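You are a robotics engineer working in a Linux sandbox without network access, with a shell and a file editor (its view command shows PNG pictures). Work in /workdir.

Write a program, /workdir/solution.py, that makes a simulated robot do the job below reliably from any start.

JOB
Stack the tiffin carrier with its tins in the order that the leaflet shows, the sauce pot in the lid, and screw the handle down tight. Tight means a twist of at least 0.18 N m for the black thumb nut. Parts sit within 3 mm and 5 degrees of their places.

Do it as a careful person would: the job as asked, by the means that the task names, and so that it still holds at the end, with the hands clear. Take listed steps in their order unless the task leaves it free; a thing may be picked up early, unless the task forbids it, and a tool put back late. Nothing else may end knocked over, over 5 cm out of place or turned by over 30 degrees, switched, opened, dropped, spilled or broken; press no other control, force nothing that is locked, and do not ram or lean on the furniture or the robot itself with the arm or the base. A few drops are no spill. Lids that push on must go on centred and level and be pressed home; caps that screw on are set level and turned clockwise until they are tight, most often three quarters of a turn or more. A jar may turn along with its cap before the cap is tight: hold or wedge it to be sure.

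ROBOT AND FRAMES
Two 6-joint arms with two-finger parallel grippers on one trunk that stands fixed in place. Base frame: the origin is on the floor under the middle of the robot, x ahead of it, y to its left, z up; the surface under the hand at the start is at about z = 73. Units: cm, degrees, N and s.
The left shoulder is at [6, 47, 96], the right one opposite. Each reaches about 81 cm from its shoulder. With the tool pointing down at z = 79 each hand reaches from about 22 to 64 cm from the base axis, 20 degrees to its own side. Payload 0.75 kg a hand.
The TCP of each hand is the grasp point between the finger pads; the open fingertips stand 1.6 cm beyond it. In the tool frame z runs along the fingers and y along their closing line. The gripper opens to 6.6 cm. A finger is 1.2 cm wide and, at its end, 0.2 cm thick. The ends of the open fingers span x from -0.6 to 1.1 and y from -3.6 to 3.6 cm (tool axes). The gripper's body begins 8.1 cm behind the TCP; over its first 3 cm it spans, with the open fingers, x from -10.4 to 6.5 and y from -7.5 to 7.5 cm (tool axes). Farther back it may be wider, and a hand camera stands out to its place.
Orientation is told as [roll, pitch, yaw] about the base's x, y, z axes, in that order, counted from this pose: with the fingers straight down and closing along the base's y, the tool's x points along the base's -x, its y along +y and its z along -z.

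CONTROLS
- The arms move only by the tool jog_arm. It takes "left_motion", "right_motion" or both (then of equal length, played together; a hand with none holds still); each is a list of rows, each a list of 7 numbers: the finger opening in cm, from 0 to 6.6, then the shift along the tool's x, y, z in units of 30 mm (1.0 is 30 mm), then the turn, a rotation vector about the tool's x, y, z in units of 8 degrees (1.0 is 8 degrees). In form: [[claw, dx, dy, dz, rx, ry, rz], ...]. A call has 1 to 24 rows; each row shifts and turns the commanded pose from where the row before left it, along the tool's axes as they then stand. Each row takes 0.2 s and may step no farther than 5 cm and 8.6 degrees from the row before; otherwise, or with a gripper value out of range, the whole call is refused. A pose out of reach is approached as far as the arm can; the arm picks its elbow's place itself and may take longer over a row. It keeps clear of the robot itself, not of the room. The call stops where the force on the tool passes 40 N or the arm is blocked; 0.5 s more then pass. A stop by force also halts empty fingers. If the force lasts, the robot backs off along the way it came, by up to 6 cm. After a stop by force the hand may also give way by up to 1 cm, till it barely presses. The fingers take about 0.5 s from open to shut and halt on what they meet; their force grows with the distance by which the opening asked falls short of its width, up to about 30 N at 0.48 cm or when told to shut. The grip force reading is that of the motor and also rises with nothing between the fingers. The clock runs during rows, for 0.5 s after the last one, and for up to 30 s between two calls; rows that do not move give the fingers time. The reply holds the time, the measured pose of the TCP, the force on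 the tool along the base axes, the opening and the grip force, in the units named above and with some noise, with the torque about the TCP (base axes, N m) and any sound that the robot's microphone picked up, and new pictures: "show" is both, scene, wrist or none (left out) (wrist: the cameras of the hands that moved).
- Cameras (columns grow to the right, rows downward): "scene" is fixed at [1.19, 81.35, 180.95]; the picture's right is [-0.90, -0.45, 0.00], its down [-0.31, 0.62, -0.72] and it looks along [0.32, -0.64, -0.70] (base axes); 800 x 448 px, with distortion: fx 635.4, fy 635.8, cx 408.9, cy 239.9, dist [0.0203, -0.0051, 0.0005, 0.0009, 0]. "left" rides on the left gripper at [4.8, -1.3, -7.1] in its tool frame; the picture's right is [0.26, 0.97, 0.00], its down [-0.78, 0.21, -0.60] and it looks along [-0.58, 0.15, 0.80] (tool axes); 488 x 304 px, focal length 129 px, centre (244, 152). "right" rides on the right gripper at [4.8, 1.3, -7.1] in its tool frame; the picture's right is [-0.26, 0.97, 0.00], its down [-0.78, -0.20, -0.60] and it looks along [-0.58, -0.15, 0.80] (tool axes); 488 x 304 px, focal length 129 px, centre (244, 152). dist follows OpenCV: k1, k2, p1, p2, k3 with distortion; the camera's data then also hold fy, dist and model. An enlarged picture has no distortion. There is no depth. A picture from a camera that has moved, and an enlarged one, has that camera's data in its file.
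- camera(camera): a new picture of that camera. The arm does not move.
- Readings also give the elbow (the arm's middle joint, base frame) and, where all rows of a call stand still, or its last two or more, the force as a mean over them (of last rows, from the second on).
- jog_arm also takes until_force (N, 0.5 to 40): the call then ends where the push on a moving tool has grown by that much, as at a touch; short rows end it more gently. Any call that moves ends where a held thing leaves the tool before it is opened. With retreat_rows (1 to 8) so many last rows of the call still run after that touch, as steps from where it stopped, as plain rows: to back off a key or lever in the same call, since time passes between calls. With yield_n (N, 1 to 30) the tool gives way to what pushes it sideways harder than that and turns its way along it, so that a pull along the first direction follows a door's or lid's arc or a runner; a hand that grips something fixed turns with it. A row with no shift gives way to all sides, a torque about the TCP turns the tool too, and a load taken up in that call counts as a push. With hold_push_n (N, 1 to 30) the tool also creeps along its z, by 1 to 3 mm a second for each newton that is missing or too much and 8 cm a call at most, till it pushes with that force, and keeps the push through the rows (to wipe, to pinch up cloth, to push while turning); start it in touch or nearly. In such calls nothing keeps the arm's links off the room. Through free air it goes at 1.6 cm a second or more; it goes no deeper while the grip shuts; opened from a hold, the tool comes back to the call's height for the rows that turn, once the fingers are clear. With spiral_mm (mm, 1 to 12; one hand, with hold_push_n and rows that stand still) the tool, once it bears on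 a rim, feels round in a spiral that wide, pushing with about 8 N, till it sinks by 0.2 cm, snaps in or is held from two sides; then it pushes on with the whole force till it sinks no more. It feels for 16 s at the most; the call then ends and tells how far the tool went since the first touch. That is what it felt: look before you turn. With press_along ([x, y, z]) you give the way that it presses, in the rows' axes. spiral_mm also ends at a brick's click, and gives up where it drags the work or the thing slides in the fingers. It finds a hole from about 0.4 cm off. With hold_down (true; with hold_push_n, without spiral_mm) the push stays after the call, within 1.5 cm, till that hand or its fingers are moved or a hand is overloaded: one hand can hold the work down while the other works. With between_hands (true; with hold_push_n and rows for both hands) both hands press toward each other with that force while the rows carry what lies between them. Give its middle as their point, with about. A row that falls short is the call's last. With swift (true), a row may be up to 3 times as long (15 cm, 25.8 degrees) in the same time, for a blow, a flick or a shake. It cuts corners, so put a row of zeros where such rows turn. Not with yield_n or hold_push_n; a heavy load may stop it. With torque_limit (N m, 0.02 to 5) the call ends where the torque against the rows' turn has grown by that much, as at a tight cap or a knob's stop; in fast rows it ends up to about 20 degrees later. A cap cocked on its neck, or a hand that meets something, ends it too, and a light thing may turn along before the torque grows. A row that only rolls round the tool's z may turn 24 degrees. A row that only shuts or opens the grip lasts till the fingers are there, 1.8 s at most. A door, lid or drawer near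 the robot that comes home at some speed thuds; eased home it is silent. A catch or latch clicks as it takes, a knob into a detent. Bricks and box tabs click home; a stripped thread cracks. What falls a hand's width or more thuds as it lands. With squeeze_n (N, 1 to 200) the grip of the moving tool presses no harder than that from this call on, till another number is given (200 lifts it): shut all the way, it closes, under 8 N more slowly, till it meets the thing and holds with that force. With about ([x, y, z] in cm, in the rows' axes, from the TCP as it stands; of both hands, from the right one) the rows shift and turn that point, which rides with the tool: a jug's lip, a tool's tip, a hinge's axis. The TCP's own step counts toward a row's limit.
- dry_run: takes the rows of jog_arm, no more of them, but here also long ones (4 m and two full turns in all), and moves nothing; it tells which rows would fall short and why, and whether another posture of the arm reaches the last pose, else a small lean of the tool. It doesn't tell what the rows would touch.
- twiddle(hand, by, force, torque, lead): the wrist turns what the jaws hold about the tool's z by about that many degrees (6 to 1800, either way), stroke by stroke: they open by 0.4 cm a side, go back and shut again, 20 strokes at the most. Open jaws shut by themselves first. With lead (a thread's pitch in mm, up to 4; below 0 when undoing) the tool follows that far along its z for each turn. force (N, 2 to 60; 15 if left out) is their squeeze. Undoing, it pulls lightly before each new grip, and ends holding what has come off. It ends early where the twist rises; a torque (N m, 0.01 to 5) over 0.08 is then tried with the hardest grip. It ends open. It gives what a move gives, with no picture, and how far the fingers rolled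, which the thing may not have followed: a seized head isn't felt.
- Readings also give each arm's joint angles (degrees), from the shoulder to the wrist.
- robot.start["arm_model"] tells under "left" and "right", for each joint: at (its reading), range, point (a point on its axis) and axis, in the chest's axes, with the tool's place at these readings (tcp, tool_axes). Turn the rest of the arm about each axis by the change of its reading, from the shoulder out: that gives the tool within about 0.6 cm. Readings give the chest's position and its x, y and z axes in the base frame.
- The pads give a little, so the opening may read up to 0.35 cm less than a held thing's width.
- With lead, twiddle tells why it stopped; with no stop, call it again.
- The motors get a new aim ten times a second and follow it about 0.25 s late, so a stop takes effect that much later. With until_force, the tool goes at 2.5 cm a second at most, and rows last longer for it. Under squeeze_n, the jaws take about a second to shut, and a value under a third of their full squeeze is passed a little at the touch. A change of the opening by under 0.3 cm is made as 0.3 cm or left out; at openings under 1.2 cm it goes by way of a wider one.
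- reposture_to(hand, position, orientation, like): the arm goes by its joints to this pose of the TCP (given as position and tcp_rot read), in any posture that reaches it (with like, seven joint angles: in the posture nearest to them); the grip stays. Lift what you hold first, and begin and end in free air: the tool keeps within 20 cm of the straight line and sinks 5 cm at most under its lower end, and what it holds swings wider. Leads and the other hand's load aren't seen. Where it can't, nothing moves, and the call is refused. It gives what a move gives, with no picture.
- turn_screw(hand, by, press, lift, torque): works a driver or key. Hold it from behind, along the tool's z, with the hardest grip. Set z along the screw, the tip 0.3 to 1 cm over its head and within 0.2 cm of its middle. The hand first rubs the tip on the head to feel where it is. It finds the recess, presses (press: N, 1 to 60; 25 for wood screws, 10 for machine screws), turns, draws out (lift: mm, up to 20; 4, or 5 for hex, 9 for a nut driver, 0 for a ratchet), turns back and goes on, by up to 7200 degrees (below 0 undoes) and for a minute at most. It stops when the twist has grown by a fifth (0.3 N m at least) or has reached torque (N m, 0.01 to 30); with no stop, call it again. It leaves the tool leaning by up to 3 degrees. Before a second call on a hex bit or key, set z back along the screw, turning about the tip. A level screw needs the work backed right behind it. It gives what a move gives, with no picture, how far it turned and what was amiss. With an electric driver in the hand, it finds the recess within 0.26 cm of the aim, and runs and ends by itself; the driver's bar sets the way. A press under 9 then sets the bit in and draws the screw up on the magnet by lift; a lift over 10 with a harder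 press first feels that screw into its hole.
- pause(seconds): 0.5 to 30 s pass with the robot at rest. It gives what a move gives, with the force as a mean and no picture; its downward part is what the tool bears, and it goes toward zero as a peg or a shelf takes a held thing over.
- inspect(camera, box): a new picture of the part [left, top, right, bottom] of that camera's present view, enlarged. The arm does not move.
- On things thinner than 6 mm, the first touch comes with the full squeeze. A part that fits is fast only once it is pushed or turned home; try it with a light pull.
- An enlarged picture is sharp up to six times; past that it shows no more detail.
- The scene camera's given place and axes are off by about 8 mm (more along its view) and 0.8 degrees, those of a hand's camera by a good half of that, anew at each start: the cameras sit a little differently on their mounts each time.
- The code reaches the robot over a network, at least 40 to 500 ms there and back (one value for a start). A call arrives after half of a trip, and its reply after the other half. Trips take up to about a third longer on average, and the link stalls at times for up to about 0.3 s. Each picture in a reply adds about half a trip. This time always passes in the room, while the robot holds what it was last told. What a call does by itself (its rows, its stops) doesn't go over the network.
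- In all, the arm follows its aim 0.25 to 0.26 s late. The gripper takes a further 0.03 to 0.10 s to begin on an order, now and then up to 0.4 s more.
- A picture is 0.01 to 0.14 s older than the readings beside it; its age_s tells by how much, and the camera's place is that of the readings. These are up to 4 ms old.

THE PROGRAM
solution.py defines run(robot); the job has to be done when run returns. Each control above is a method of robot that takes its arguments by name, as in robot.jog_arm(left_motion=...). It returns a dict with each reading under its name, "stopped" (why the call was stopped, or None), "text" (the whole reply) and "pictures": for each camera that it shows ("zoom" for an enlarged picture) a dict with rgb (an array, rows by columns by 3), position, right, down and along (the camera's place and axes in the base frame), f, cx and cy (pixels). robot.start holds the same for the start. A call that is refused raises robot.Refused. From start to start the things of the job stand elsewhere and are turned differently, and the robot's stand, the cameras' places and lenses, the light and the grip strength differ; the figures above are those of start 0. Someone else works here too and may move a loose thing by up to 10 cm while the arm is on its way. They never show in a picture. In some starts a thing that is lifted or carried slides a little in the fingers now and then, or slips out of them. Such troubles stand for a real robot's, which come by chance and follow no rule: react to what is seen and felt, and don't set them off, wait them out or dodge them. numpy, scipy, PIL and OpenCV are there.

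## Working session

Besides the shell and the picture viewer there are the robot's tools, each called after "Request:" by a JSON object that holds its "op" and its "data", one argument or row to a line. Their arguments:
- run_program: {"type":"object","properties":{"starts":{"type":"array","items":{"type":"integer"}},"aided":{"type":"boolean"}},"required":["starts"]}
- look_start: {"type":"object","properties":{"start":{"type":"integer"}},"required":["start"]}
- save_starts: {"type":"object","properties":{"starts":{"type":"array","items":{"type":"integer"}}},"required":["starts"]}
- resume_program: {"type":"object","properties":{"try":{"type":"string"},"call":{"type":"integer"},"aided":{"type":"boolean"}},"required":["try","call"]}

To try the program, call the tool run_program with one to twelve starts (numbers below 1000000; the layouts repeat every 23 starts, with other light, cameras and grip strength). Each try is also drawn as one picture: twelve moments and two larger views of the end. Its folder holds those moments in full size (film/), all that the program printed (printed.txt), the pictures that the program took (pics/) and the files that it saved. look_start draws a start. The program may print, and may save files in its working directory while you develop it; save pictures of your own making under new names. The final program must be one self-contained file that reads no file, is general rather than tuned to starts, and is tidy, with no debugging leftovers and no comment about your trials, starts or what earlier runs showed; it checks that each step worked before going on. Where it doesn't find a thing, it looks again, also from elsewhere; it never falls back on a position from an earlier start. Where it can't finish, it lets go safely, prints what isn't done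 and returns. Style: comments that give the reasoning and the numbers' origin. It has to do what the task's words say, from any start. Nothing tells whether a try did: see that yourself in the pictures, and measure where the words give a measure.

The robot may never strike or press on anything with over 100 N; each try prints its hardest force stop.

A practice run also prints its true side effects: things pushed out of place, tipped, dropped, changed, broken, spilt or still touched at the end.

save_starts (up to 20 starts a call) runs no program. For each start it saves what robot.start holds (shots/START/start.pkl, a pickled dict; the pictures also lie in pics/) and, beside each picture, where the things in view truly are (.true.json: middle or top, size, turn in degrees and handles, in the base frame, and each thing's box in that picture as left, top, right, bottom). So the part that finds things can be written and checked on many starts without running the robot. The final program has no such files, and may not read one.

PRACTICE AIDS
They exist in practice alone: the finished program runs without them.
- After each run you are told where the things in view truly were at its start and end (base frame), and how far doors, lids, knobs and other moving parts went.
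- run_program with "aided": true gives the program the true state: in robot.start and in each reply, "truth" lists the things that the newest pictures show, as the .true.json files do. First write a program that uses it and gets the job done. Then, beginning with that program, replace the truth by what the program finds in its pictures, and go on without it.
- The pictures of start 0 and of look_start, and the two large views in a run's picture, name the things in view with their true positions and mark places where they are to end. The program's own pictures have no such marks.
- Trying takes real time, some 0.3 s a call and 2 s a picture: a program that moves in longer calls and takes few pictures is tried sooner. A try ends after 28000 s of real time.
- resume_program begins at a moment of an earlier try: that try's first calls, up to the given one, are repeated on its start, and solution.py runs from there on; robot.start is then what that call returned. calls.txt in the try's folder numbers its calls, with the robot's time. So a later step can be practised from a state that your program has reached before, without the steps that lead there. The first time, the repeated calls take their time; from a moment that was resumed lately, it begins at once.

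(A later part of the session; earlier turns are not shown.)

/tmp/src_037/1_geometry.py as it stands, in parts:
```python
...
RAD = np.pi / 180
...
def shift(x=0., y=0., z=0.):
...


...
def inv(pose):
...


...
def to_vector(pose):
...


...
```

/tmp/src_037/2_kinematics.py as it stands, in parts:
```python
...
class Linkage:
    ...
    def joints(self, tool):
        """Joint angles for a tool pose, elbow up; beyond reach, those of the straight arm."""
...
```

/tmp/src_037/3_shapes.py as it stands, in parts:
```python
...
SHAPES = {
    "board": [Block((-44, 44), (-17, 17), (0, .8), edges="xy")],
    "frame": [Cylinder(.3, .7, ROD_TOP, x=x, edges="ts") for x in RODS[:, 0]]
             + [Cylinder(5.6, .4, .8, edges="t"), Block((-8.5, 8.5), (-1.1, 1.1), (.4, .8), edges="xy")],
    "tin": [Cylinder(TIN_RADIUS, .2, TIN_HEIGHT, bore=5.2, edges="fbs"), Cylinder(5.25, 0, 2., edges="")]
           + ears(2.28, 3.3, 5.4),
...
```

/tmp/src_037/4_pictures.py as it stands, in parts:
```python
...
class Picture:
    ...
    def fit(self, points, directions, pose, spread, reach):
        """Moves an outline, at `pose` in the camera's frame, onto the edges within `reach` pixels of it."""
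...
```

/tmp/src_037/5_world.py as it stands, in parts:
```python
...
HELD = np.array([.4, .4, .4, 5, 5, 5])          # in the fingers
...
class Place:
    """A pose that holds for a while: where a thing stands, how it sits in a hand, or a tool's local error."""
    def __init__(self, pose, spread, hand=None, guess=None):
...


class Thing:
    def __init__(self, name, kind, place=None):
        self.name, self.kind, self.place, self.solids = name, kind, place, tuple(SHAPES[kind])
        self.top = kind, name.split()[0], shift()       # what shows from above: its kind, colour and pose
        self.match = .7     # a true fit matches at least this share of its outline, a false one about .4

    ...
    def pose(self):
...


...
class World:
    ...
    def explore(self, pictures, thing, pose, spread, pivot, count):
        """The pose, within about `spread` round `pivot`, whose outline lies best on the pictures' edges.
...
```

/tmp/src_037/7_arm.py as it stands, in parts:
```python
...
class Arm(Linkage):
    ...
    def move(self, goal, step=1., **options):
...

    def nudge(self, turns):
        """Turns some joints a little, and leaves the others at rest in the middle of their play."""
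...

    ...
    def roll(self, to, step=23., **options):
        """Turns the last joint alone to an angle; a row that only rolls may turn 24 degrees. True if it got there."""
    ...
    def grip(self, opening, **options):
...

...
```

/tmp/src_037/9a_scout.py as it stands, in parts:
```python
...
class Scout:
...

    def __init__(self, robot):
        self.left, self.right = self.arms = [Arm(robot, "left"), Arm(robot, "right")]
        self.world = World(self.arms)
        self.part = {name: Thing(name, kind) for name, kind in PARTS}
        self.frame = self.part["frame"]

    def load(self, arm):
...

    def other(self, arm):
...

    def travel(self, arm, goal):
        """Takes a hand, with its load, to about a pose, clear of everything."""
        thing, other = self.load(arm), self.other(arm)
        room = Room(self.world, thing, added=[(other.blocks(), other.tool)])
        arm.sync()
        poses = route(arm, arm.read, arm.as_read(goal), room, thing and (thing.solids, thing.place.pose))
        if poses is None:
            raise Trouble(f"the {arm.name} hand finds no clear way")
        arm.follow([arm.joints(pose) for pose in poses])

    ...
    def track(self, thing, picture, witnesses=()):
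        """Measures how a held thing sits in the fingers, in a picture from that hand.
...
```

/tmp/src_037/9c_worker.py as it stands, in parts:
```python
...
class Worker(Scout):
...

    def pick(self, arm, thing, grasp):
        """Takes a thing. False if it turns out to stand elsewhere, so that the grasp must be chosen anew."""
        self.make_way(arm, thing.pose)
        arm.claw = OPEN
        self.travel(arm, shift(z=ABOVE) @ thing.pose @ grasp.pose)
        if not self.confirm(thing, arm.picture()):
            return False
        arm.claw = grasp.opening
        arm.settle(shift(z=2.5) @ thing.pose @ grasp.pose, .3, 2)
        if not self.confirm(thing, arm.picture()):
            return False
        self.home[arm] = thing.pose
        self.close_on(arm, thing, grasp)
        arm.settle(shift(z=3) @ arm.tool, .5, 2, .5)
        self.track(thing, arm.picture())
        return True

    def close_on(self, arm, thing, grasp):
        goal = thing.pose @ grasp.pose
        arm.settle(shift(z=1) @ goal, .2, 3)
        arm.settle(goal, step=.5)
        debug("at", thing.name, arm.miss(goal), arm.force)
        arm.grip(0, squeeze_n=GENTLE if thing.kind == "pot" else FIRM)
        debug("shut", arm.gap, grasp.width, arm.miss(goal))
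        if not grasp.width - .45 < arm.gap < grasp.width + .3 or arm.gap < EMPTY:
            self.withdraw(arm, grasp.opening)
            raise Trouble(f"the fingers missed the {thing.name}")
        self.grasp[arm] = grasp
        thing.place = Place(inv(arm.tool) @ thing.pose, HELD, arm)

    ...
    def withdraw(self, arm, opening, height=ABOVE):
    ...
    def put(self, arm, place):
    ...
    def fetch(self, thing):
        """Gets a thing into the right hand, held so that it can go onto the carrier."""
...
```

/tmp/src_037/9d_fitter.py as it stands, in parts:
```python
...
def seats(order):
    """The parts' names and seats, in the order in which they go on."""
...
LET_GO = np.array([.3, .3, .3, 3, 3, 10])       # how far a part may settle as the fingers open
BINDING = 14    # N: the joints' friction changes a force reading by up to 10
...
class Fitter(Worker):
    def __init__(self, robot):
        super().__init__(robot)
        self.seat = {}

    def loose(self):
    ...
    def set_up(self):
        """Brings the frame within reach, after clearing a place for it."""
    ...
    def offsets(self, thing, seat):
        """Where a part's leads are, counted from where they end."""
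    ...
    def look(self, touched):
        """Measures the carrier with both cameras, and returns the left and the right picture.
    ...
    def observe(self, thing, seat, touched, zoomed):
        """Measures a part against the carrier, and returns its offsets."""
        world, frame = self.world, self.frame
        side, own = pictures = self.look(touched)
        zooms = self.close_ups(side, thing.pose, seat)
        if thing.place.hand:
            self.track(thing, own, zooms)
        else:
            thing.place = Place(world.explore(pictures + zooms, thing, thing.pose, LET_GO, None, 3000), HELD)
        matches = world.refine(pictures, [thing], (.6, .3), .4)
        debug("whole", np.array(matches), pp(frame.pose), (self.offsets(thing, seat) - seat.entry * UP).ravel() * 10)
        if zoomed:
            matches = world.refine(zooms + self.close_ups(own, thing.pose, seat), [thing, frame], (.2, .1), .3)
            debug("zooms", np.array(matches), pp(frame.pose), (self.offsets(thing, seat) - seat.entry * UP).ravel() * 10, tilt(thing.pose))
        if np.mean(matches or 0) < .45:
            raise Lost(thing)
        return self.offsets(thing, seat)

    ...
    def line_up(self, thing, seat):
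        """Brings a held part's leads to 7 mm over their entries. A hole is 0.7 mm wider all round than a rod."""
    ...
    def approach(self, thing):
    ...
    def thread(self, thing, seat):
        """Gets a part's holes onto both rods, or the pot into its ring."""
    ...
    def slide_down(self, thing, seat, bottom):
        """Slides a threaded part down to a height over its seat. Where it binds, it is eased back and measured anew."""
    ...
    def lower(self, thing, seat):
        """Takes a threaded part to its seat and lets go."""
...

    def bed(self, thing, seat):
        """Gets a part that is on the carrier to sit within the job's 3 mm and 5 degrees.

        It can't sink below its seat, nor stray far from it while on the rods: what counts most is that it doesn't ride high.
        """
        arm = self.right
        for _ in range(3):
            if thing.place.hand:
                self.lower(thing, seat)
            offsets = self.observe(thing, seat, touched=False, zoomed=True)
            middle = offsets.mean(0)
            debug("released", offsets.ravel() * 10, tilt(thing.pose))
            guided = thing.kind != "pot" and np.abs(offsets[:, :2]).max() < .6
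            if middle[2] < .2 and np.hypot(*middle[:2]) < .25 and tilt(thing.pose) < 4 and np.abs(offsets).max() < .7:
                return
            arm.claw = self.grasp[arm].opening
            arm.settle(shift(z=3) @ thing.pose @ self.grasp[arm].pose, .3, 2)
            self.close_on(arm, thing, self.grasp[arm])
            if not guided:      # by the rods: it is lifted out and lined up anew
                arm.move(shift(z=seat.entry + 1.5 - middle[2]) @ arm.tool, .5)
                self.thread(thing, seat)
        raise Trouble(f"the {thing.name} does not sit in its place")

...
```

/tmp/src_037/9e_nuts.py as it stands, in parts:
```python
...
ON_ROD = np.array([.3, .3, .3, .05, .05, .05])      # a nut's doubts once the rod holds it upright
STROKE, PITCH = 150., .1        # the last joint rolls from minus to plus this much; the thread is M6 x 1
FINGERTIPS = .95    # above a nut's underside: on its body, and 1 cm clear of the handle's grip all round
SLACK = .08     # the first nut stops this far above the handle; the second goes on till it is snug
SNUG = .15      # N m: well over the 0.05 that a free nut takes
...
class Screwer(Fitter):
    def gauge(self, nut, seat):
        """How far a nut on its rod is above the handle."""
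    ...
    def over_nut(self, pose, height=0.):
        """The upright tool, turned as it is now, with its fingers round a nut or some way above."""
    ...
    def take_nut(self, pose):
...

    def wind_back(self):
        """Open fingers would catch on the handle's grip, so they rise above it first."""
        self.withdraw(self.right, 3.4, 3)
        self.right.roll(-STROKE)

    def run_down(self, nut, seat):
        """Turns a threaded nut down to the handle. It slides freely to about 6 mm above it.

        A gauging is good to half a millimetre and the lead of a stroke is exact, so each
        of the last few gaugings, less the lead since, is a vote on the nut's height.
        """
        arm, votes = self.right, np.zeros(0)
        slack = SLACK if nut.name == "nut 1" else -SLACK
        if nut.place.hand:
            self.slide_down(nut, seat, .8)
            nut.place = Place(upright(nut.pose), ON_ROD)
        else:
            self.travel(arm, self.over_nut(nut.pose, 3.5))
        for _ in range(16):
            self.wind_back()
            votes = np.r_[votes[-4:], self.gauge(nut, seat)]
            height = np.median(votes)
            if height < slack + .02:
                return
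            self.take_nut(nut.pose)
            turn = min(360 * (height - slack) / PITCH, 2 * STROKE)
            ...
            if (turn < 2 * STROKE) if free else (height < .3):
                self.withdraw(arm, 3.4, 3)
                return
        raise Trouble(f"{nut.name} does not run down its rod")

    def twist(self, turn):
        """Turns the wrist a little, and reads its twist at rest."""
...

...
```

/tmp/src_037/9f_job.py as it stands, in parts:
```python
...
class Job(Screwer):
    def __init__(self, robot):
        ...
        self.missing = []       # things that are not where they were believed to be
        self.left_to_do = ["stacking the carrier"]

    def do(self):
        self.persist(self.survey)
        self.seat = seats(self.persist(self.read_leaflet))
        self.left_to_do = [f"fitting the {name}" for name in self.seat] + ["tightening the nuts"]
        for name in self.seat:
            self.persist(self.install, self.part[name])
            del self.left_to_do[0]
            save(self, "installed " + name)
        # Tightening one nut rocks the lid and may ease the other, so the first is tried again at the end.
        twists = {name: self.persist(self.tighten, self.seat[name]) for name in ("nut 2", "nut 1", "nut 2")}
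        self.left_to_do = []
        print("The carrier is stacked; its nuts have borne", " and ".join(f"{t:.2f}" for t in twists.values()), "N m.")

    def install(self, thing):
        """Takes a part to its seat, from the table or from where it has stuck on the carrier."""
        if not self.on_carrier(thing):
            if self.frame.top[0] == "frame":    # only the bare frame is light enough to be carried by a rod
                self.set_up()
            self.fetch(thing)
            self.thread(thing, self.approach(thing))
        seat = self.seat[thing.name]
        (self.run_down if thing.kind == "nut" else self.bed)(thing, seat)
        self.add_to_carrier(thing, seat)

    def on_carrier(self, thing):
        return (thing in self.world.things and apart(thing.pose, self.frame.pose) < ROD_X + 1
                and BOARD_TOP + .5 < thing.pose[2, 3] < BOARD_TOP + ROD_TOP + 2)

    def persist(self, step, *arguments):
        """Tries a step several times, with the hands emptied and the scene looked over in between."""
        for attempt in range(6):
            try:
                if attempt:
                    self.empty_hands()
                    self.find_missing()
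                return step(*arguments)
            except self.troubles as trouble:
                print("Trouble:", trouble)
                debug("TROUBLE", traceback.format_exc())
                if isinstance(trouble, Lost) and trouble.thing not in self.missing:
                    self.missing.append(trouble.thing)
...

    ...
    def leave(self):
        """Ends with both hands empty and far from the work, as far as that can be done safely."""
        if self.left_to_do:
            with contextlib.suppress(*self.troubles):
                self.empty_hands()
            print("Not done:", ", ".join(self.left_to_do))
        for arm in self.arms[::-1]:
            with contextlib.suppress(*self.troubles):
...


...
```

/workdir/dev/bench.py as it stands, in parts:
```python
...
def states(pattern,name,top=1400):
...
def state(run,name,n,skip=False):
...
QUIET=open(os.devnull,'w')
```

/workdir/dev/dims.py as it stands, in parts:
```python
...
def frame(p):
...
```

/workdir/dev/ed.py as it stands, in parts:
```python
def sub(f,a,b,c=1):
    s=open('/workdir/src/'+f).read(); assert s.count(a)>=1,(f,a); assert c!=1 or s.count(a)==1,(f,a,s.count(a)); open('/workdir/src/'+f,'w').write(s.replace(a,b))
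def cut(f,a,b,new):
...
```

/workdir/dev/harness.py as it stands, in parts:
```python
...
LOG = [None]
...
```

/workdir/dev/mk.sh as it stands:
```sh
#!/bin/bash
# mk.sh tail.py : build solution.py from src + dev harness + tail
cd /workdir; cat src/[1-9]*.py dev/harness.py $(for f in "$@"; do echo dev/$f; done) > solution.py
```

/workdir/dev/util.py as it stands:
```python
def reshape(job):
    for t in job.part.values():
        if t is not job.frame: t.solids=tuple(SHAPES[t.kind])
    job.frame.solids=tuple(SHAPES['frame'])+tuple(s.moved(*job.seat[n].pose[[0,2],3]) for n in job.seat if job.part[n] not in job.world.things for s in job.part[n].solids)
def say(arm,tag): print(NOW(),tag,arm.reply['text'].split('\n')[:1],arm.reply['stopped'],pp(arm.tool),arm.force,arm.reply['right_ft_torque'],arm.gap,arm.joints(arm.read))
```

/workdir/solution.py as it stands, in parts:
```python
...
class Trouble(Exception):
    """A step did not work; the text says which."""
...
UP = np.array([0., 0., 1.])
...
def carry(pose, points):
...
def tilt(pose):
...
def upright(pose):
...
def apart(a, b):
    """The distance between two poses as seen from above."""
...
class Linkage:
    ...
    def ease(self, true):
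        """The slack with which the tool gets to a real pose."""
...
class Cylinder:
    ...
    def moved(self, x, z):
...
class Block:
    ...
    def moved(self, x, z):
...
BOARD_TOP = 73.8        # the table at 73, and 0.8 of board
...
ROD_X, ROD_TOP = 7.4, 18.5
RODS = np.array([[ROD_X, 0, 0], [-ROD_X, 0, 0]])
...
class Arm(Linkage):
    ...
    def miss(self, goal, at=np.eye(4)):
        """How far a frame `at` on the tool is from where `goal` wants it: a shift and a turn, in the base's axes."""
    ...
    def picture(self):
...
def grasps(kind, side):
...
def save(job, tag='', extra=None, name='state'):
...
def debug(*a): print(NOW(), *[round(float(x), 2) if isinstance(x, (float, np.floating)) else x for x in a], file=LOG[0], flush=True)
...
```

View /workdir/pics/a.png

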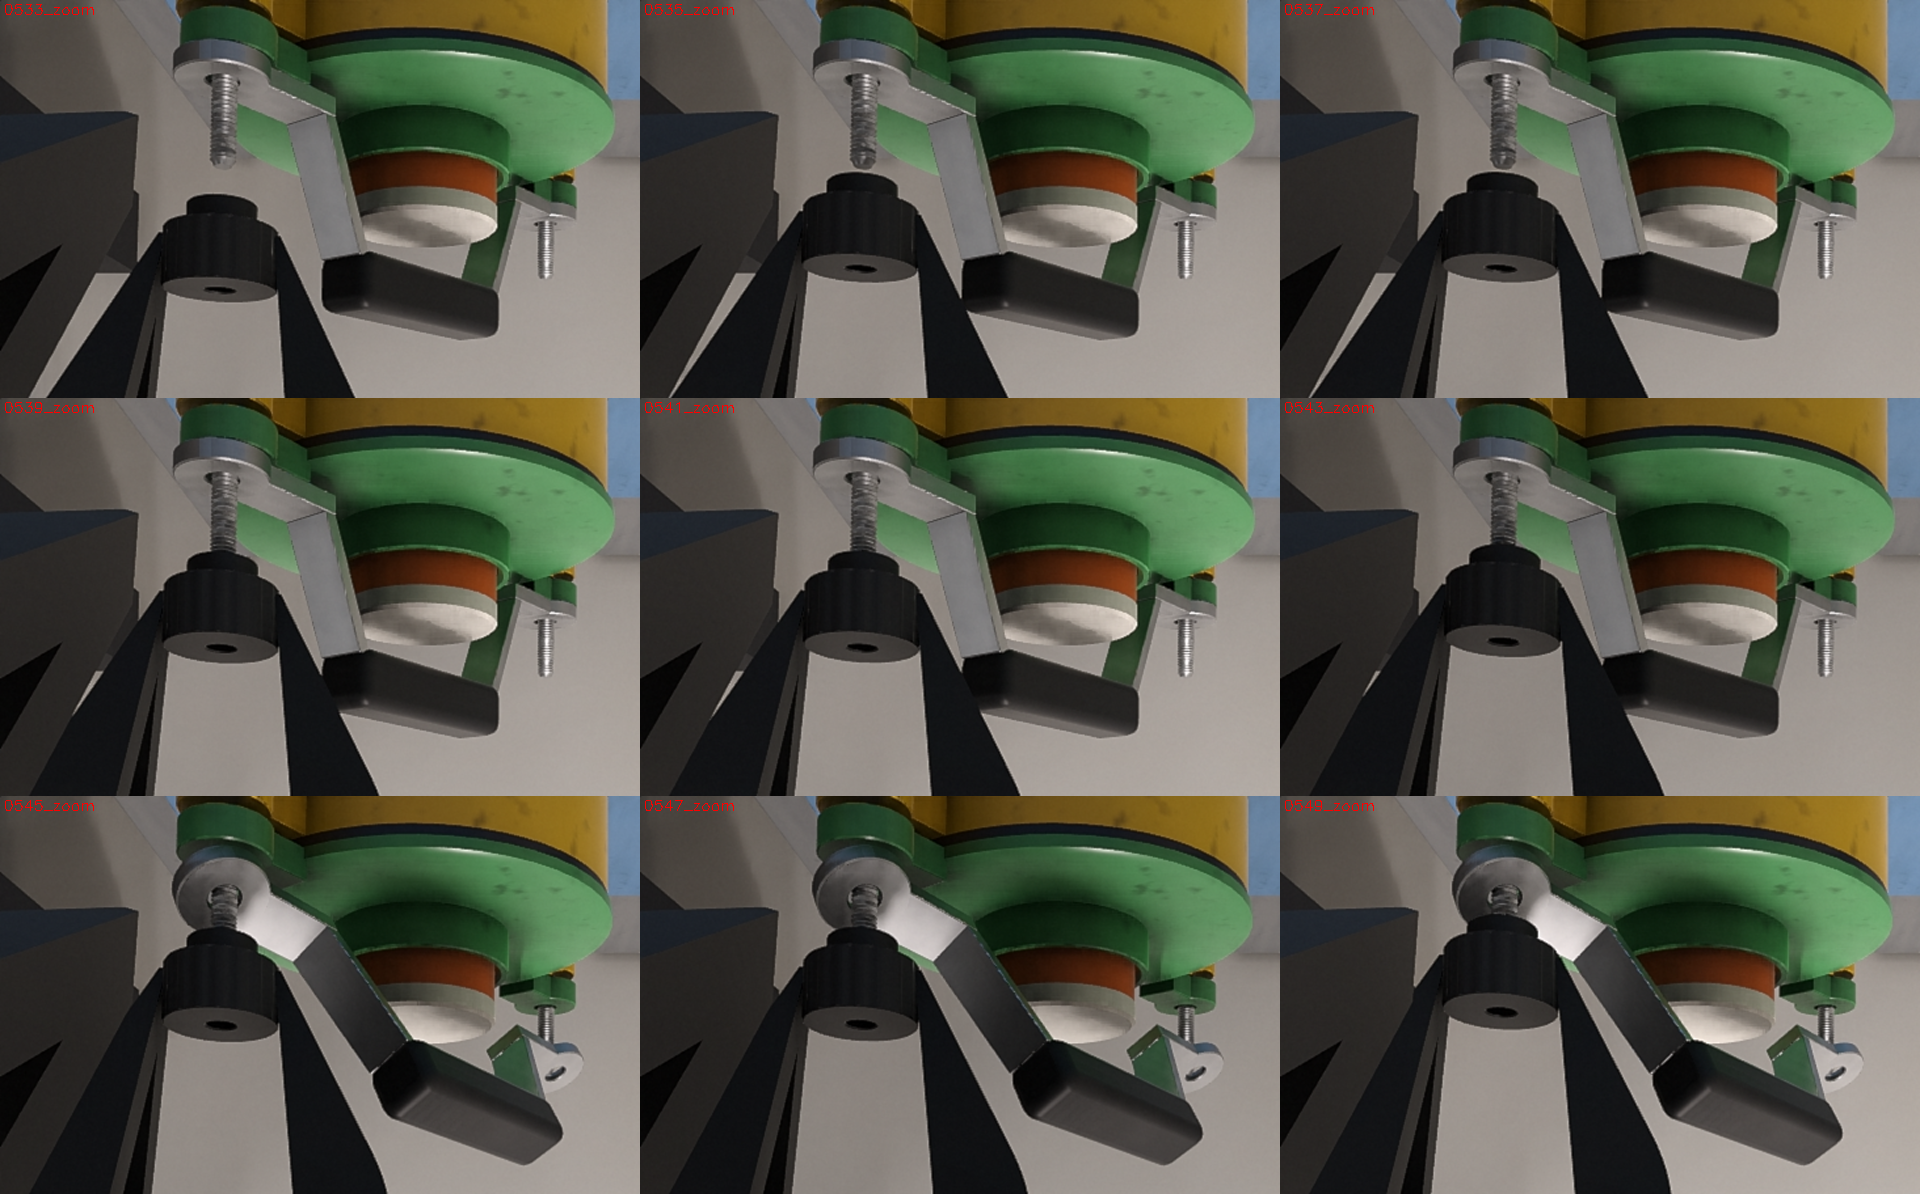

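```bash
cd /workdir/dev; cat > t26.py <<'E'
exec(open('/workdir/dev/bench.py').read())
LOG[0]=QUIET
for run in sorted({r for r,n in states('03[67]_*','observe')})[int(sys.argv[1])::2]:
  prev=None
  for r,n in states(run,'observe',1300):
    job,a,k=state(run,'observe',n)
    if a[0].kind!='nut': continue
    nut,seat=a[:2];touched=k.get('touched',a[2:3]==(True,))
    if not touched:
        continue
    F=job.frame.pose.copy()
    try: o=job.observe(*a,**k)
    except Exception as e: print(run,n,'EXC',e);continue
    W=job.world;fr=job.frame;hs=job.seat['handle'];h=Thing('handle','handle',Place(fr.pose@hs.pose,HELD))
    k0=len(SHAPES['frame'])+4*len(SHAPES['tin'])+len(SHAPES['lid'])+len(SHAPES['pot'])
    fr.solids=fr.solids[:k0]+fr.solids[k0+len(h.solids):]
    P=W.explore(list(SEEN),h,h.pose,np.array([.15,.3,.5,18,5,3]),shift(z=.2),6000)
    ms=[round(f.match,2) for p in SEEN if (f:=W.fit(p,h,.1,P))]
    rel=to_vector(inv(F)@nut.pose)
    print(run[:3],run[-2:],n,nut.name,'nut axis in frame',(inv(F)@nut.pose)[:2,2]/RAD,'off',o[0]*10,'| frame moved',to_vector(inv(F)@fr.pose)[[0,1,3,4,5]],'| handle',to_vector(inv(h.pose)@P),ms)
E
(python t26.py 0 > /tmp/a0.txt 2>&1 & python t26.py 1 > /tmp/a1.txt 2>&1; wait); cat /tmp/a0.txt /tmp/a1.txt | sed 's/  */ /g; s/np.float64//g' | sort
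```

```text
036 46 595 nut 1 nut axis in frame [ 1.2 -0.93] off [-0.4 -0.93 9.11] | frame moved [ 0.27 -0.27 -0.47 -0.74 0.4 ] | handle [ 0.13 -0.04 -0.03 0.13 -0.6 -0.04] [0.52, 0.83, 0.77, 0.78]
036 46 753 nut 2 nut axis in frame [ 0.86 -0.1 ] off [0.16 1.18 5.94] | frame moved [-0.07 0.01 -0.12 0.15 0.21] | handle [ 0.01 -0.08 -0.07 4.48 0.64 0.77] [0.58, 0.87, 0.53, 0.89]
036 48 704 nut 1 nut axis in frame [ 0.47 -2.28] off [-0.71 0.04 10.38] | frame moved [-0.06 0.28 1.01 0.25 -0.53] | handle [ 0.09 0.02 0. 0.89 -0.62 0.53] [0.66, 0.78, 0.8, 0.76]
036 48 850 nut 2 nut axis in frame [ 1.9 -2.81] off [-0.06 2.77 8.65] | frame moved [-0.13 0.07 0.15 0.49 -0.09] | handle [-0.01 0.02 0.01 -0.08 -0.08 -0.41] [0.78, 0.61, 0.77, 0.66]
036 49 798 nut 1 nut axis in frame [-4.04 0.84] off [1.32 1.35 9.9 ] | frame moved [ 0.08 -0.01 0.52 -0.32 -0.86] | handle [ 0.01 0.01 -0.02 0.09 0.11 0.26] [0.47, 0.93, 0.23, 0.34]
036 49 948 nut 2 nut axis in frame [-0.03 -1.83] off [-0.12 0.26 9.91] | frame moved [-0.03 0.14 0.22 -0.02 -0.02] | handle [ 0.05 -0.04 -0. 0.49 0.31 0.14] [0.53, 0.93, 0.64, 0.86]
036 52 1031 nut 2 nut axis in frame [ 0.53 -0.49] off [0.93 0.58 9.89] | frame moved [ 0.02 0.24 0.68 -0.09 0.39] | handle [-0.04 0.04 0.05 0.78 -0.54 0.35] [0.64, 0.8, 0.8, 0.77]
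036 52 863 nut 1 nut axis in frame [ 1.91 -2.38] off [-1.46 -1.19 9.12] | frame moved [-0.01 0.09 0.31 -0.1 -0.46] | handle [-0.01 -0.04 0.04 0.59 0.37 0.53] [0.59, 0.81, 0.21, 0.31]
036 53 651 nut 1 nut axis in frame [ 1.16 -1.98] off [-0.57 -1.15 10.51] | frame moved [ 0.02 -0.04 0.37 0.36 -0.24] | handle [ 0.03 -0. 0.23 16.33 0.73 0.24] [0.73, 0.92, 0.72, 0.84]
036 53 840 nut 2 nut axis in frame [ 0.29 -1.32] off [-0.62 0.52 11.95] | frame moved [-0.01 -0.09 -0.45 0.11 -0.2 ] | handle [ 0.04 0. -0.14 2.53 1.59 -0.96] [0.75, 0.73, 0.63, 0.71]
036 57 703 nut 1 nut axis in frame [ 1.38 -2.3 ] off [-0.63 1.2 7.79] | frame moved [ 0.07 0.15 0.82 -0.29 -0.25] | handle [ 0.01 -0.01 -0.06 0.3 0.64 0.35] [0.67, 0.79, 0.7, 0.78]
036 57 886 nut 2 nut axis in frame [ 0.42 -0.4 ] off [ 0.21 0.45 10.06] | frame moved [-0.09 0.07 0.07 0.28 -0.06] | handle [-0.05 0.01 0.09 -1.39 -0.17 -0.42] [0.69, 0.76, 0.74, 0.71]
036 59 598 nut 1 nut axis in frame [-0.11 0.84] off [-0.06 0.71 11.3 ] | frame moved [-0.15 0.07 0.47 0.4 -0.32] | handle [ 0.01 -0.03 0.09 -11.41 -1.67 0.26] [0.68, 0.77, 0.51, 0.71]
037 73 627 nut 1 nut axis in frame [ 0.63 -1.03] off [ 1.05 0.67 11.58] | frame moved [ 0.05 -0.03 -0.12 -0.18 -0.87] | handle [-0.01 0.12 0.51 29.55 -0.4 1.13] [0.81, 0.72, 0.95, 0.67]
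037 73 814 nut 2 nut axis in frame [ 0.73 -2.11] off [-0.76 -0.48 10.38] | frame moved [ 0.04 0.03 0.12 0.02 -0.13] | handle [ 0.02 -0.04 0.01 0.04 0.36 0.48] [0.74, 0.89, 0.74, 0.95]
037 74 573 nut 1 nut axis in frame [-0.58 -0.38] off [-0.35 0.46 11.15] | frame moved [ 0.07 -0.1 0.18 -0.05 -0.33] | handle [ 0.05 -0.01 0.01 -0.34 0.1 0.35] [0.56, 0.89, 0.74, 0.71]
037 74 709 nut 2 nut axis in frame [ 0.43 -1.81] off [-1.67 0.41 12.09] | frame moved [ 0.22 0.04 0.32 -0.64 0.29] | handle [-0. -0.06 -0.13 2.75 1.86 -1.49] [0.67, 0.73, 0.63, 0.72]
037 78 531 nut 1 nut axis in frame [ 1.6 -2.59] off [ 0.81 -0.13 8.56] | frame moved [-0.16 0.19 0.57 0.27 0.26] | handle [ 0.1 0.01 0.3 6.43 0.23 -0.52] [0.48, 0.37, 0.26, 0.28]
037 78 713 nut 2 nut axis in frame [ 0.08 -0.1 ] off [ 0.4 -2.81 9.69] | frame moved [ 0.01 -0.15 -0.65 -0.46 -0.1 ] | handle [ 0.12 -0.01 -0.1 0.29 -1.38 -0.72] [0.68, 0.7, 0.39, 0.55]
037 83 575 nut 1 nut axis in frame [-0.35 -0.15] off [0.3 0.41 7.19] | frame moved [ 0.06 0.02 0.28 -0.11 0.4 ] | handle [ -0. -0.15 0.37 -16.19 -0.21 -0.04] [0.81, 0.7, 0.6, 0.92]
037 83 715 nut 2 nut axis in frame [ 0.33 -2.18] off [-0.21 0.19 9.57] | frame moved [ 0.14 0.06 0.21 -0.42 -0.02] | handle [ 0.04 -0.05 0.04 1.04 0.77 0.53] [0.61, 0.86, 0.69, 0.56]
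037 84 580 nut 1 nut axis in frame [-0.45 -0.45] off [-0.36 -0.48 11.11] | frame moved [ 0.21 -0.05 0.08 -0.64 0.25] | handle [ 0.1 0.02 0. 0.83 -0.26 0.46] [0.69, 0.9, 0.82, 0.82]
037 84 742 nut 2 nut axis in frame [ 0.21 -1.47] off [0.21 0.51 9.06] | frame moved [-0.19 0.08 0.32 0.67 0.13] | handle [-0.02 0. 0.03 -0.27 -1.68 0.06] [0.68, 0.76, 0.78, 0.63]
037 87 635 nut 1 nut axis in frame [ 0.64 -1.8 ] off [-0.51 0.83 9.94] | frame moved [ 0.12 0.11 0.34 -0.34 -0.16] | handle [-0.1 0. 0.04 -0.89 0.14 0.19] [0.56, 0.85, 0.62, 0.82]
037 87 772 nut 2 nut axis in frame [-0.46 -0.75] off [-0.09 -0.55 10.79] | frame moved [-0. 0.12 0.23 0.02 -0.08] | handle [ 0.05 -0.08 0.06 0.08 0.01 -0.02] [0.61, 1.0, 0.73, 0.97]
037 88 583 nut 1 nut axis in frame [ 1.04 -1.94] off [ 0.64 0.35 12.57] | frame moved [-0.03 -0.01 0.11 -0.05 -0.6 ] | handle [ 0.05 -0. 0.03 -0.14 0.05 0.03] [0.65, 0.92, 0.72, 0.75]
037 88 718 nut 2 nut axis in frame [-0.44 -0.3 ] off [-0.06 -1.26 9.81] | frame moved [ 0.08 -0.02 0.07 0.04 0.03] | handle [ 0.03 -0.01 -0.03 0.03 0.92 0.01] [0.67, 0.85, 0.76, 0.76]
037 89 796 nut 1 nut axis in frame [ 0.8 -1.53] off [ 0.86 -0.34 10.04] | frame moved [ 0.05 0.06 0.17 -0.28 -0.37] | handle [-0.06 -0.01 -0. -0.46 0.01 0.32] [0.68, 0.95, 0.75, 0.8]
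037 89 951 nut 2 nut axis in frame [ 0.37 -0.02] off [ 0.2 -0.69 7.89] | frame moved [ 0.02 0.02 0.26 0.12 -0.04] | handle [ 0.01 -0.02 0.01 -1.08 -0.18 0.42] [0.66, 0.85, 0.85, 0.84]
```

```bash
cd /workdir; cat > dev/r5.py <<'E'
SQ = 4
def handle_state(job):
    ps = job.look(False); fr = job.frame; hs = job.seat['handle']; h = Thing('handle', 'handle', Place(fr.pose @ hs.pose, HELD))
    old = fr.solids; fr.solids = old[:-len(h.solids)]
    P = job.world.explore(ps, h, h.pose, np.array([.15, .4, .6, 18, 5, 5]), shift(z=.2), 6000); fr.solids = old
    return to_vector(inv(h.pose) @ P)
def run(robot):
    job, (a, k) = load(robot, '/workdir/runs/037_start78/rep/observe_522.pkl', extra=True)
    thing, seat = a; arm = job.right
    arm.grip(0, squeeze_n=SQ)
    for i in range(6):
        job.line_up(thing, seat)
        arm.nudge([0, 1.3, 0, 0, 0, 0]); say(arm, 'plunged')
        height = job.offsets(thing, seat)[:, 2].min()
        arm.move(shift(z=max(seat.entry - 1.2, .3) - height) @ arm.tool, .3)
        o = job.observe(thing, seat, True, True)
        h = handle_state(job)
        print('TRY', i, o * 10, 'handle', h)
        if np.abs(h[3:]).max() > 5: break
        arm.move(shift(z=seat.entry + 1 - o[:, 2].min()) @ arm.tool, .5); say(arm, 'lifted')
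E
bash dev/mk.sh util.py r5.py
```

```text
(no output)
```

Request:
{"op": "resume_program", "data": {
  "try": "037_start78",
  "call": 522
}}

```text
start 78: the program crashed; ended at 703 s after 32 calls; force stops 0; side effects: none; picture: runs/040_start78/film.png
truly, at the start (base frame, cm): green enamel tin middle [34.4, -26.8, 75.6], turned -94.0 degrees; red enamel tin middle [53.5, 14.2, 75.6], turned -90.0 degrees; white enamel tin middle [43.7, -51.1, 75.5], turned 1.0 degrees; yellow enamel tin middle [33.3, -1.1, 75.6], turned 96.0 degrees; carrier lid middle [46.5, 35.2, 74.6], turned 100.0 degrees; orange sauce pot middle [30.4, 29.1, 75.1], turned 98.0 degrees; carrier handle middle [51.3, -34.5, 76.4], turned 73.0 degrees; black thumb nut middle [44.2, -30.1, 74.8], turned 21.0 degrees; black thumb nut middle [31.3, -51.2, 74.1], turned 26.0 degrees; blue prep board middle [44.5, -6.3, 73.4], turned -90.0 degrees; carrier frame middle [47.5, -6.3, 83.0], turned -90.0 degrees
truly, at the end (base frame, cm): green enamel tin middle [42.6, -15.1, 76.4], turned 126.0 degrees; red enamel tin middle [42.5, -15.1, 80.0], turned -54.0 degrees; white enamel tin middle [42.5, -15.1, 83.6], turned 126.0 degrees; yellow enamel tin middle [42.5, -15.1, 87.2], turned 126.0 degrees; carrier lid middle [42.5, -15.0, 89.8], turned 126.0 degrees; orange sauce pot middle [42.5, -15.0, 90.7], turned 36.0 degrees; carrier handle middle [42.5, -15.0, 92.4], turned 126.0 degrees; black thumb nut middle [44.2, -30.1, 74.8], turned 21.0 degrees; black thumb nut middle [38.2, -9.1, 91.8], turned 127.0 degrees; carrier frame middle [42.6, -15.1, 83.0], turned -54.0 degrees; blue prep board middle [44.5, -6.3, 73.4], turned -90.0 degrees; tiffin leaflet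 middle [76.8, -3.9, 86.3], turned -82.0 degrees
[546] plunged ['time: 695.5'] None [38.52 -8.73 94.58] h-96.7 t176.8 [-2.7 -2.4  2.5] [-0.1, 0.03, 0.01] 2.5 [ 49.86  33.64  62.62  -0.97  87.83 -31.23]
TRY 0 [[ 1.06 -0.2   6.39]] handle [ 0.   -0.08 -0.01 -0.84 -0.82  0.56]
Traceback (most recent call last):
  File "solution.py", line 2191, in run
    arm.move(shift(z=seat.entry + 1 - o[:, 2].min()) @ arm.tool, .5); say(arm, 'lifted')
    ~~~~~~~~^^^^^^^^^^^^^^^^^^^^^^^^^^^^^^^^^^^^^^^^^^^^^^^^^^^^^^^^
  File "solution.py", line 986, in move
    self.follow([self.joints(pose) for pose in poses], **options)
    ~~~~~~~~~~~^^^^^^^^^^^^^^^^^^^^^^^^^^^^^^^^^^^^^^^^^^^^^^^^^^
  File "solution.py", line 982, in follow
    self.send([self.forward(q) for q in angles + way * PLAY + self.sag()], **options)
    ~~~~~~~~~^^^^^^^^^^^^^^^^^^^^^^^^^^^^^^^^^^^^^^^^^^^^^^^^^^^^^^^^^^^^^^^^^^^^^^^^
  File "solution.py", line 961, in send
    raise Stopped(f"the {self.name} arm stopped: {self.reply['stopped']}")
<run_path>.Stopped: the right arm stopped: stopped in row 5 (right hand): the held thing left the tool; the commanded pose is now the measured one
```

```bash
cd /workdir; python - <<'E'
s=open('/workdir/dev/r5.py').read()
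s=s[:s.index('def run(robot)')]+'''def run(robot):
    job, (a, k) = load(robot, '/workdir/runs/037_start78/rep/observe_522.pkl', extra=True)
    thing, seat = a; arm = job.right
    for i in range(6):
        arm.grip(0, squeeze_n=SQ)
        job.line_up(thing, seat)
        arm.nudge([0, 1.3, 0, 0, 0, 0]); say(arm, 'plunged')
        height = job.offsets(thing, seat)[:, 2].min()
        arm.move(shift(z=max(seat.entry - 1., .3) - height) @ arm.tool, .3)
        o = job.observe(thing, seat, True, True)
        h = handle_state(job)
        print('TRY', i, o * 10, 'handle', h)
        if np.abs(h[3:]).max() > 5: break
        arm.grip(0, squeeze_n=200)
        for j in range(4):
            try: arm.move(shift(z=.5) @ arm.tool, .2, until_force=15)
            except Stopped as e: print(e)
            say(arm, 'pull')
            if j == 1 and arm.force[2] < -8: arm.roll(arm.joints(arm.aim)[5] - 100, 13); say(arm, 'rolled back')
        o = job.observe(thing, seat, True, True); print('after pull', o * 10, handle_state(job))
        arm.move(shift(z=seat.entry + 1 - o[:, 2].min()) @ arm.tool, .5, until_force=15); say(arm, 'lifted')
'''
open('/workdir/dev/r5.py','w').write(s)
E
bash dev/mk.sh util.py r5.py
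```

```text
(no output)
```

Request:
{"op": "resume_program", "data": {
  "try": "037_start78",
  "call": 522
}}

```text
start 78: the program ran to its end; ended at 697 s after 28 calls; force stops 0; side effects: tiffin nut1 is still touched; picture: runs/041_start78/film.png
truly, at the start (base frame, cm): green enamel tin middle [34.4, -26.8, 75.6], turned -94.0 degrees; red enamel tin middle [53.5, 14.2, 75.6], turned -90.0 degrees; white enamel tin middle [43.7, -51.1, 75.5], turned 1.0 degrees; yellow enamel tin middle [33.3, -1.1, 75.6], turned 96.0 degrees; carrier lid middle [46.5, 35.2, 74.6], turned 100.0 degrees; orange sauce pot middle [30.4, 29.1, 75.1], turned 98.0 degrees; carrier handle middle [51.3, -34.5, 76.4], turned 73.0 degrees; black thumb nut middle [44.2, -30.1, 74.8], turned 21.0 degrees; black thumb nut middle [31.3, -51.2, 74.1], turned 26.0 degrees; blue prep board middle [44.5, -6.3, 73.4], turned -90.0 degrees; carrier frame middle [47.5, -6.3, 83.0], turned -90.0 degrees
truly, at the end (base frame, cm): green enamel tin middle [42.7, -15.2, 76.4], turned 124.0 degrees; red enamel tin middle [42.6, -15.1, 80.0], turned -56.0 degrees; white enamel tin middle [42.6, -15.1, 83.6], turned 124.0 degrees; yellow enamel tin middle [42.6, -15.1, 87.2], turned 124.0 degrees; carrier lid middle [42.7, -15.2, 89.8], turned 124.0 degrees; orange sauce pot middle [42.7, -15.2, 90.7], turned 34.0 degrees; carrier handle middle [43.3, -14.8, 92.6], turned 125.0 degrees; black thumb nut middle [44.2, -30.1, 74.8], turned 21.0 degrees; black thumb nut middle [38.5, -9.0, 91.8], turned 125.0 degrees; carrier frame middle [42.7, -15.1, 83.0], turned -56.0 degrees; blue prep board middle [44.5, -6.3, 73.4], turned -90.0 degrees; tiffin leaflet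 middle [76.8, -3.9, 86.3], turned -82.0 degrees
[543] plunged ['time: 693.2'] None [38.53 -8.76 94.56] h-98.9 t177.4 [-1.2 -0.9  4.1] [-0.01, -0.01, 0.03] 2.5 [ 49.56  33.31  63.21  -0.36  87.18 -29.26]
TRY 0 [[ 0.88 -0.14  7.32]] handle [ 0.06  0.08  0.45 16.6   0.09  0.47]
```

```bash
cd /workdir; python - <<'E'
exec(open('/workdir/dev/ed.py').read())
# grasp and home belong to the thing
sub('5_world.py','''        self.match = .7 ''','''        self.grasp = self.home = None       # how it was last taken, and from where
        self.match = .7 ''')
cut('9c_worker.py','    def __init__(self, robot):','    def pick(self','')
for f in ('9c_worker.py','9d_fitter.py','9f_job.py'):
    s=open('/workdir/src/'+f).read().replace('self.grasp[arm]','thing.grasp').replace('self.home[arm]','thing.home');open('/workdir/src/'+f,'w').write(s)
sub('9a_scout.py','''        thing, other = self.load(arm), self.other(arm)
''','''        thing, other = self.load(arm), self.other(arm)
        if (np.abs(arm.miss(goal)) < [1.5, 1.5, 1.5, 8, 8, 8]).all():
            return
''')
sub('9d_fitter.py','''        self.seat = {}
''','''        self.seat, self.fitted = {}, []
''')
sub('9d_fitter.py','''            thing.place = Place(world.explore(pictures + zooms, thing, thing.pose, LET_GO, None, 3000), HELD)
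''','''            thing.place = Place(world.explore(pictures + zooms, thing, thing.pose, LET_GO, None, 3000), HELD)
''')
cut('9d_fitter.py','    def bed(self',None,'''    def sits(self, thing, seat):
        """Whether a part is well within the job's 3 mm and 5 degrees. It can't sink below its seat."""
        offsets = self.offsets(thing, seat)
        x, y, z = offsets.mean(0)
        debug("sits", thing.name, offsets.ravel() * 10, tilt(thing.pose))
        return z < .2 and np.hypot(x, y) < .25 and tilt(thing.pose) < 4 and np.abs(offsets).max() < .7

    def join(self, thing):
        """Makes a part that sits in its place one with the carrier."""
        self.world.things.remove(thing)
        self.fitted.append(thing)
        self.reshape()
        self.frame.match = .55      # the parts have play on the rods, which the carrier's one shape leaves out
        if thing.kind in ("tin", "lid"):
            self.frame.top = *thing.top[:2], self.seat[thing.name].pose

    def detach(self, thing):
        """Makes a part of the carrier a thing of its own again."""
        thing.place = Place(self.frame.pose @ self.seat[thing.name].pose, HELD)
        self.world.things.append(thing)
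        self.fitted.remove(thing)
        self.reshape()

    def reshape(self):
        self.frame.solids = tuple(SHAPES["frame"] + [solid.moved(*self.seat[part.name].pose[[0, 2], 3])
                                                     for part in self.fitted for solid in part.solids])

    def on_carrier(self, thing):
        return (thing in self.world.things and apart(thing.pose, self.frame.pose) < ROD_X + 1
                and BOARD_TOP + .5 < thing.pose[2, 3] < BOARD_TOP + ROD_TOP + 2)


''')
cut('9e_nuts.py','    def run_down(self','    def twist(self','''    def handle_stayed(self):
        """As a nut slips onto its rod, the light handle may hop, and come down leaning or beside the other rod."""
        handle, seat = self.part["handle"], self.seat["handle"]
        self.detach(handle)
        pictures = self.look(touched=False)
        first_ear = shift(*carry(inv(seat.pose), RODS[0])[:2], .2)
        handle.place = Place(self.world.explore(pictures, handle, handle.pose, HOP, first_ear, 10000), HELD)
        self.observe(handle, seat, touched=False, zoomed=True)
        if self.sits(handle, seat):
            self.join(handle)
        return handle in self.fitted

    def run_down(self, nut, seat):
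        """Turns a threaded nut down to the handle. It slides freely to about 6 mm above it.

        A gauging is good to half a millimetre and the lead of a stroke is exact, so each
        of the last few gaugings, less the lead since, is a vote on the nut's height.
        """
        arm, votes = self.right, np.zeros(0)
        slack = SLACK if nut.name == "nut 1" else -SLACK
        for _ in range(16):
            arm.roll(-STROKE)
            votes = np.r_[votes[-4:], self.gauge(nut, seat)]
            height = np.median(votes)
            if height < slack + .02:
                return
            self.take_nut(nut.pose)
            turn = min(360 * (height - slack) / PITCH, 2 * STROKE)
            free = arm.roll(turn - STROKE, 13, torque_limit=SNUG)
            votes -= (arm.joints(arm.read)[5] + STROKE) / 360 * PITCH
            debug("stroke", arm.reply["stopped"], arm.joints(arm.read)[5], arm.reply["right_ft_torque"], arm.force, votes * 10)
            self.let_go_of_nut()
            if (turn < 2 * STROKE) if free else (height < .3):
                return
        raise Trouble(f"{nut.name} does not run down its rod")

    def screw_on(self, nut, seat):
        """Takes a nut that is on its rod down to the handle, unless the handle has to be seen to first."""
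        if nut.place.hand:
            self.slide_down(nut, seat, .8)
            nut.place = Place(upright(nut.pose), ON_ROD)
            self.let_go_of_nut()
        self.travel(self.right, self.over_nut(nut.pose, 3))
        if self.handle_stayed():
            self.run_down(nut, seat)
            self.join(nut)

    def take_off(self, nut):
        """Undoes a nut and puts it back on the board."""
        arm, seat = self.right, self.seat[nut.name]
        self.travel(arm, self.over_nut(nut.pose, 3))
        arm.roll(STROKE)
        # A turn more than is needed: a nut that still held would lift the carrier.
        for _ in range(int(max(THREAD - self.gauge(nut, seat), 0) / PITCH * 180 / STROKE) + 2):
            if arm.claw == 0:
                self.let_go_of_nut()
                arm.roll(STROKE)
                self.gauge(nut, seat)
            self.take_nut(nut.pose)
            arm.roll(-STROKE, 13)
        arm.roll(0, 13)
        nut.place = Place(inv(arm.tool) @ nut.pose, HELD, arm)
        for _ in range(5):
            arm.move(shift(z=.5) @ arm.tool, .2, until_force=BINDING)
            debug("pull", arm.force)
        self.track(nut, arm.picture())
        self.put(arm, nut.home)

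''')
cut('9e_nuts.py','    def wind_back(self','    def handle_stayed','''    def let_go_of_nut(self):
        """Open fingers would catch on the handle's grip as the wrist winds back, so they rise above it."""
        self.withdraw(self.right, 3.4, 3)

''')
sub('9e_nuts.py','            self.withdraw(arm, 3.4, 3)\n            stayed','            self.let_go_of_nut()\n            stayed')
sub('9e_nuts.py','FINGERTIPS = ','THREAD = .65    # a nut\'s thread takes hold this far above the handle\nHOP = np.array([.1, .1, .3, 20, 6, 8])      # how far the handle may swing about the ear that is under a nut\nFINGERTIPS = ')
cut('9f_job.py','    def do(self):','    def persist(self','''    def do(self):
        self.persist(self.survey)
        self.seat = seats(self.persist(self.read_leaflet))
        for _ in range(2 * len(self.seat)):     # a part may have to be fitted anew
            if self.unfitted():
                self.persist(self.fit_next)
                save(self, "installed " + " ".join(part.name for part in self.fitted[-1:]))
        if self.unfitted():
            raise Trouble("the parts keep coming out of place")
        # Tightening one nut rocks the lid and may ease the other, so the first is tried again at the end.
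        twists = {name: self.persist(self.tighten, self.seat[name]) for name in ("nut 2", "nut 1", "nut 2")}
        self.finished = True
        print("The carrier is stacked; its nuts have borne", " and ".join(f"{t:.2f}" for t in twists.values()), "N m.")

    def unfitted(self):
        return [self.part[name] for name in self.seat if self.part[name] not in self.fitted]

    def fit_next(self):
        """Takes the next part to its seat, from the table or from where it has stuck on the carrier."""
        thing = self.unfitted()[0]
        if not self.on_carrier(thing):
            if not self.fitted:     # only the bare frame is light enough to be carried by a rod
                self.set_up()
            self.clear_rods(thing)
            self.fetch(thing)
            self.thread(thing, self.approach(thing))
        (self.screw_on if thing.kind == "nut" else self.bed)(thing, self.seat[thing.name])

    def bed(self, thing, seat):
        """Gets a part that is on the carrier to sit."""
        arm = self.right
        for _ in range(4):
            if thing.place.hand:
                self.lower(thing, seat)
            offsets = self.observe(thing, seat, touched=False, zoomed=True)
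            if self.sits(thing, seat):
                return self.join(thing)
            guided = thing.kind != "pot" and np.abs(offsets[:, :2]).max() < .6      # by the rods
            if not guided and self.clear_rods(thing):
                continue
            arm.claw = thing.grasp.opening
            self.travel(arm, shift(z=3) @ thing.pose @ thing.grasp.pose)
            self.close_on(arm, thing, thing.grasp)
            if not guided:
                arm.move(shift(z=seat.entry + 1.5 - offsets[:, 2].min()) @ arm.tool, .3, until_force=BINDING)
                self.thread(thing, seat)
        raise Trouble(f"the {thing.name} does not sit in its place")

    def clear_rods(self, thing):
        """Takes off the nuts that would keep a part from going on. True if there were any."""
        nuts = [nut for nut in self.part.values()
                if nut.kind == "nut" != thing.kind and (nut in self.fitted or self.on_carrier(nut))]
        for nut in nuts:
            if nut in self.fitted:
                self.detach(nut)
            self.take_off(nut)
        return bool(nuts)

''')
sub('9f_job.py','''        self.left_to_do = ["stacking the carrier"]
''','''        self.finished = False
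''')
sub('9f_job.py','''        if self.left_to_do:
''','''        if not self.finished:
''')
sub('9f_job.py','''            print("Not done:", ", ".join(self.left_to_do))
''','''            parts = self.unfitted() if self.seat else [part for part in self.part.values() if part is not self.frame]
            print("Not done:", *(f"fitting the {part.name}," for part in parts), "tightening the nuts.")
''')
E
cat >> dev/util.py <<'E'
def upgrade(job):
    """Brings a job saved by run 037 up to date."""
    job.fitted=[job.part[n] for n in job.seat if job.part[n] not in job.world.things];job.finished=False
    for t in job.part.values():
        if not hasattr(t,'grasp'): t.grasp=t.home=None
        if t.kind=='handle' and t in job.fitted:
            g=[g for g in grasps('handle',1) if g.fits and not g.cost]
            t.grasp=max(g,key=lambda g:job.right.ease(job.frame.pose@job.seat['handle'].pose@g.pose))
    for a in job.arms:
        t=job.load(a) or (job.part['nut 1'] if a is job.right and hasattr(job,'grasp') and job.part['handle'] in job.fitted else None)
        if t and hasattr(job,'grasp'): t.grasp,t.home=job.grasp[a],job.home[a]
    return job
def finish(job, tighten=True):
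    try:
        for _ in range(8):
            if job.unfitted(): job.persist(job.fit_next); save(job,'installed '+job.fitted[-1].name)
        if tighten: print({name: job.persist(job.tighten, job.seat[name]) for name in ("nut 2", "nut 1", "nut 2")})
        job.finished=True
    except Trouble as e: print('GIVE UP',e)
    job.leave()
E
cat > dev/r5.py <<'E'
def run(robot):
    job = upgrade(load(robot, '/workdir/runs/037_start78/rep/gauge_538.pkl'))
    for _ in range(3):
        job.persist(job.fit_next); save(job,'installed '+job.fitted[-1].name)
E
ls runs/037_start78/rep | grep gauge_5; bash dev/mk.sh util.py r5.py; python -c "exec(open('solution.py').read())"; rm -f log.txt
```

```text
gauge_538.pkl
gauge_554.pkl
gauge_570.pkl
gauge_582.pkl
gauge_595.pkl
```

Request:
{"op": "resume_program", "data": {
  "try": "037_start78",
  "call": 538
}}

```text
start 78: the program crashed; ended at 941 s after 180 calls; force stops 0; side effects: none; picture: runs/042_start78/film.png
truly, at the start (base frame, cm): green enamel tin middle [34.4, -26.8, 75.6], turned -94.0 degrees; red enamel tin middle [53.5, 14.2, 75.6], turned -90.0 degrees; white enamel tin middle [43.7, -51.1, 75.5], turned 1.0 degrees; yellow enamel tin middle [33.3, -1.1, 75.6], turned 96.0 degrees; carrier lid middle [46.5, 35.2, 74.6], turned 100.0 degrees; orange sauce pot middle [30.4, 29.1, 75.1], turned 98.0 degrees; carrier handle middle [51.3, -34.5, 76.4], turned 73.0 degrees; black thumb nut middle [44.2, -30.1, 74.8], turned 21.0 degrees; black thumb nut middle [31.3, -51.2, 74.1], turned 26.0 degrees; blue prep board middle [44.5, -6.3, 73.4], turned -90.0 degrees; carrier frame middle [47.5, -6.3, 83.0], turned -90.0 degrees
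truly, at the end (base frame, cm): green enamel tin middle [42.5, -15.2, 76.4], turned 127.0 degrees; red enamel tin middle [42.5, -15.1, 80.0], turned -53.0 degrees; white enamel tin middle [42.5, -15.1, 83.6], turned 127.0 degrees; yellow enamel tin middle [42.5, -15.1, 87.2], turned 127.0 degrees; carrier lid middle [42.5, -15.2, 89.8], turned 127.0 degrees; orange sauce pot middle [42.6, -15.2, 90.7], turned 37.0 degrees; carrier handle middle [42.5, -15.1, 92.4], turned 127.0 degrees; black thumb nut middle [44.2, -30.1, 74.8], turned 21.0 degrees; black thumb nut middle [32.3, -51.5, 74.2], turned 60.0 degrees; carrier frame middle [42.5, -15.1, 83.0], turned -53.0 degrees
Trouble: the nut 1 is not where it was
Trouble: the handle is not where it was
Trouble: the nut 1 is not where it was
Trouble: the nut 1 is not where it was
Trouble: the nut 1 is not where it was
Trouble: the nut 1 is not where it was
Trouble: the nut 1 is not where it was
Trouble: the nut 1 is not where it was
Traceback (most recent call last):
  File "solution.py", line 2266, in run
    job.persist(job.fit_next); save(job,'installed '+job.fitted[-1].name)
    ~~~~~~~~~~~^^^^^^^^^^^^^^
  File "solution.py", line 2127, in persist
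    raise Trouble("six tries at one step have failed")
<run_path>.Trouble: six tries at one step have failed
```

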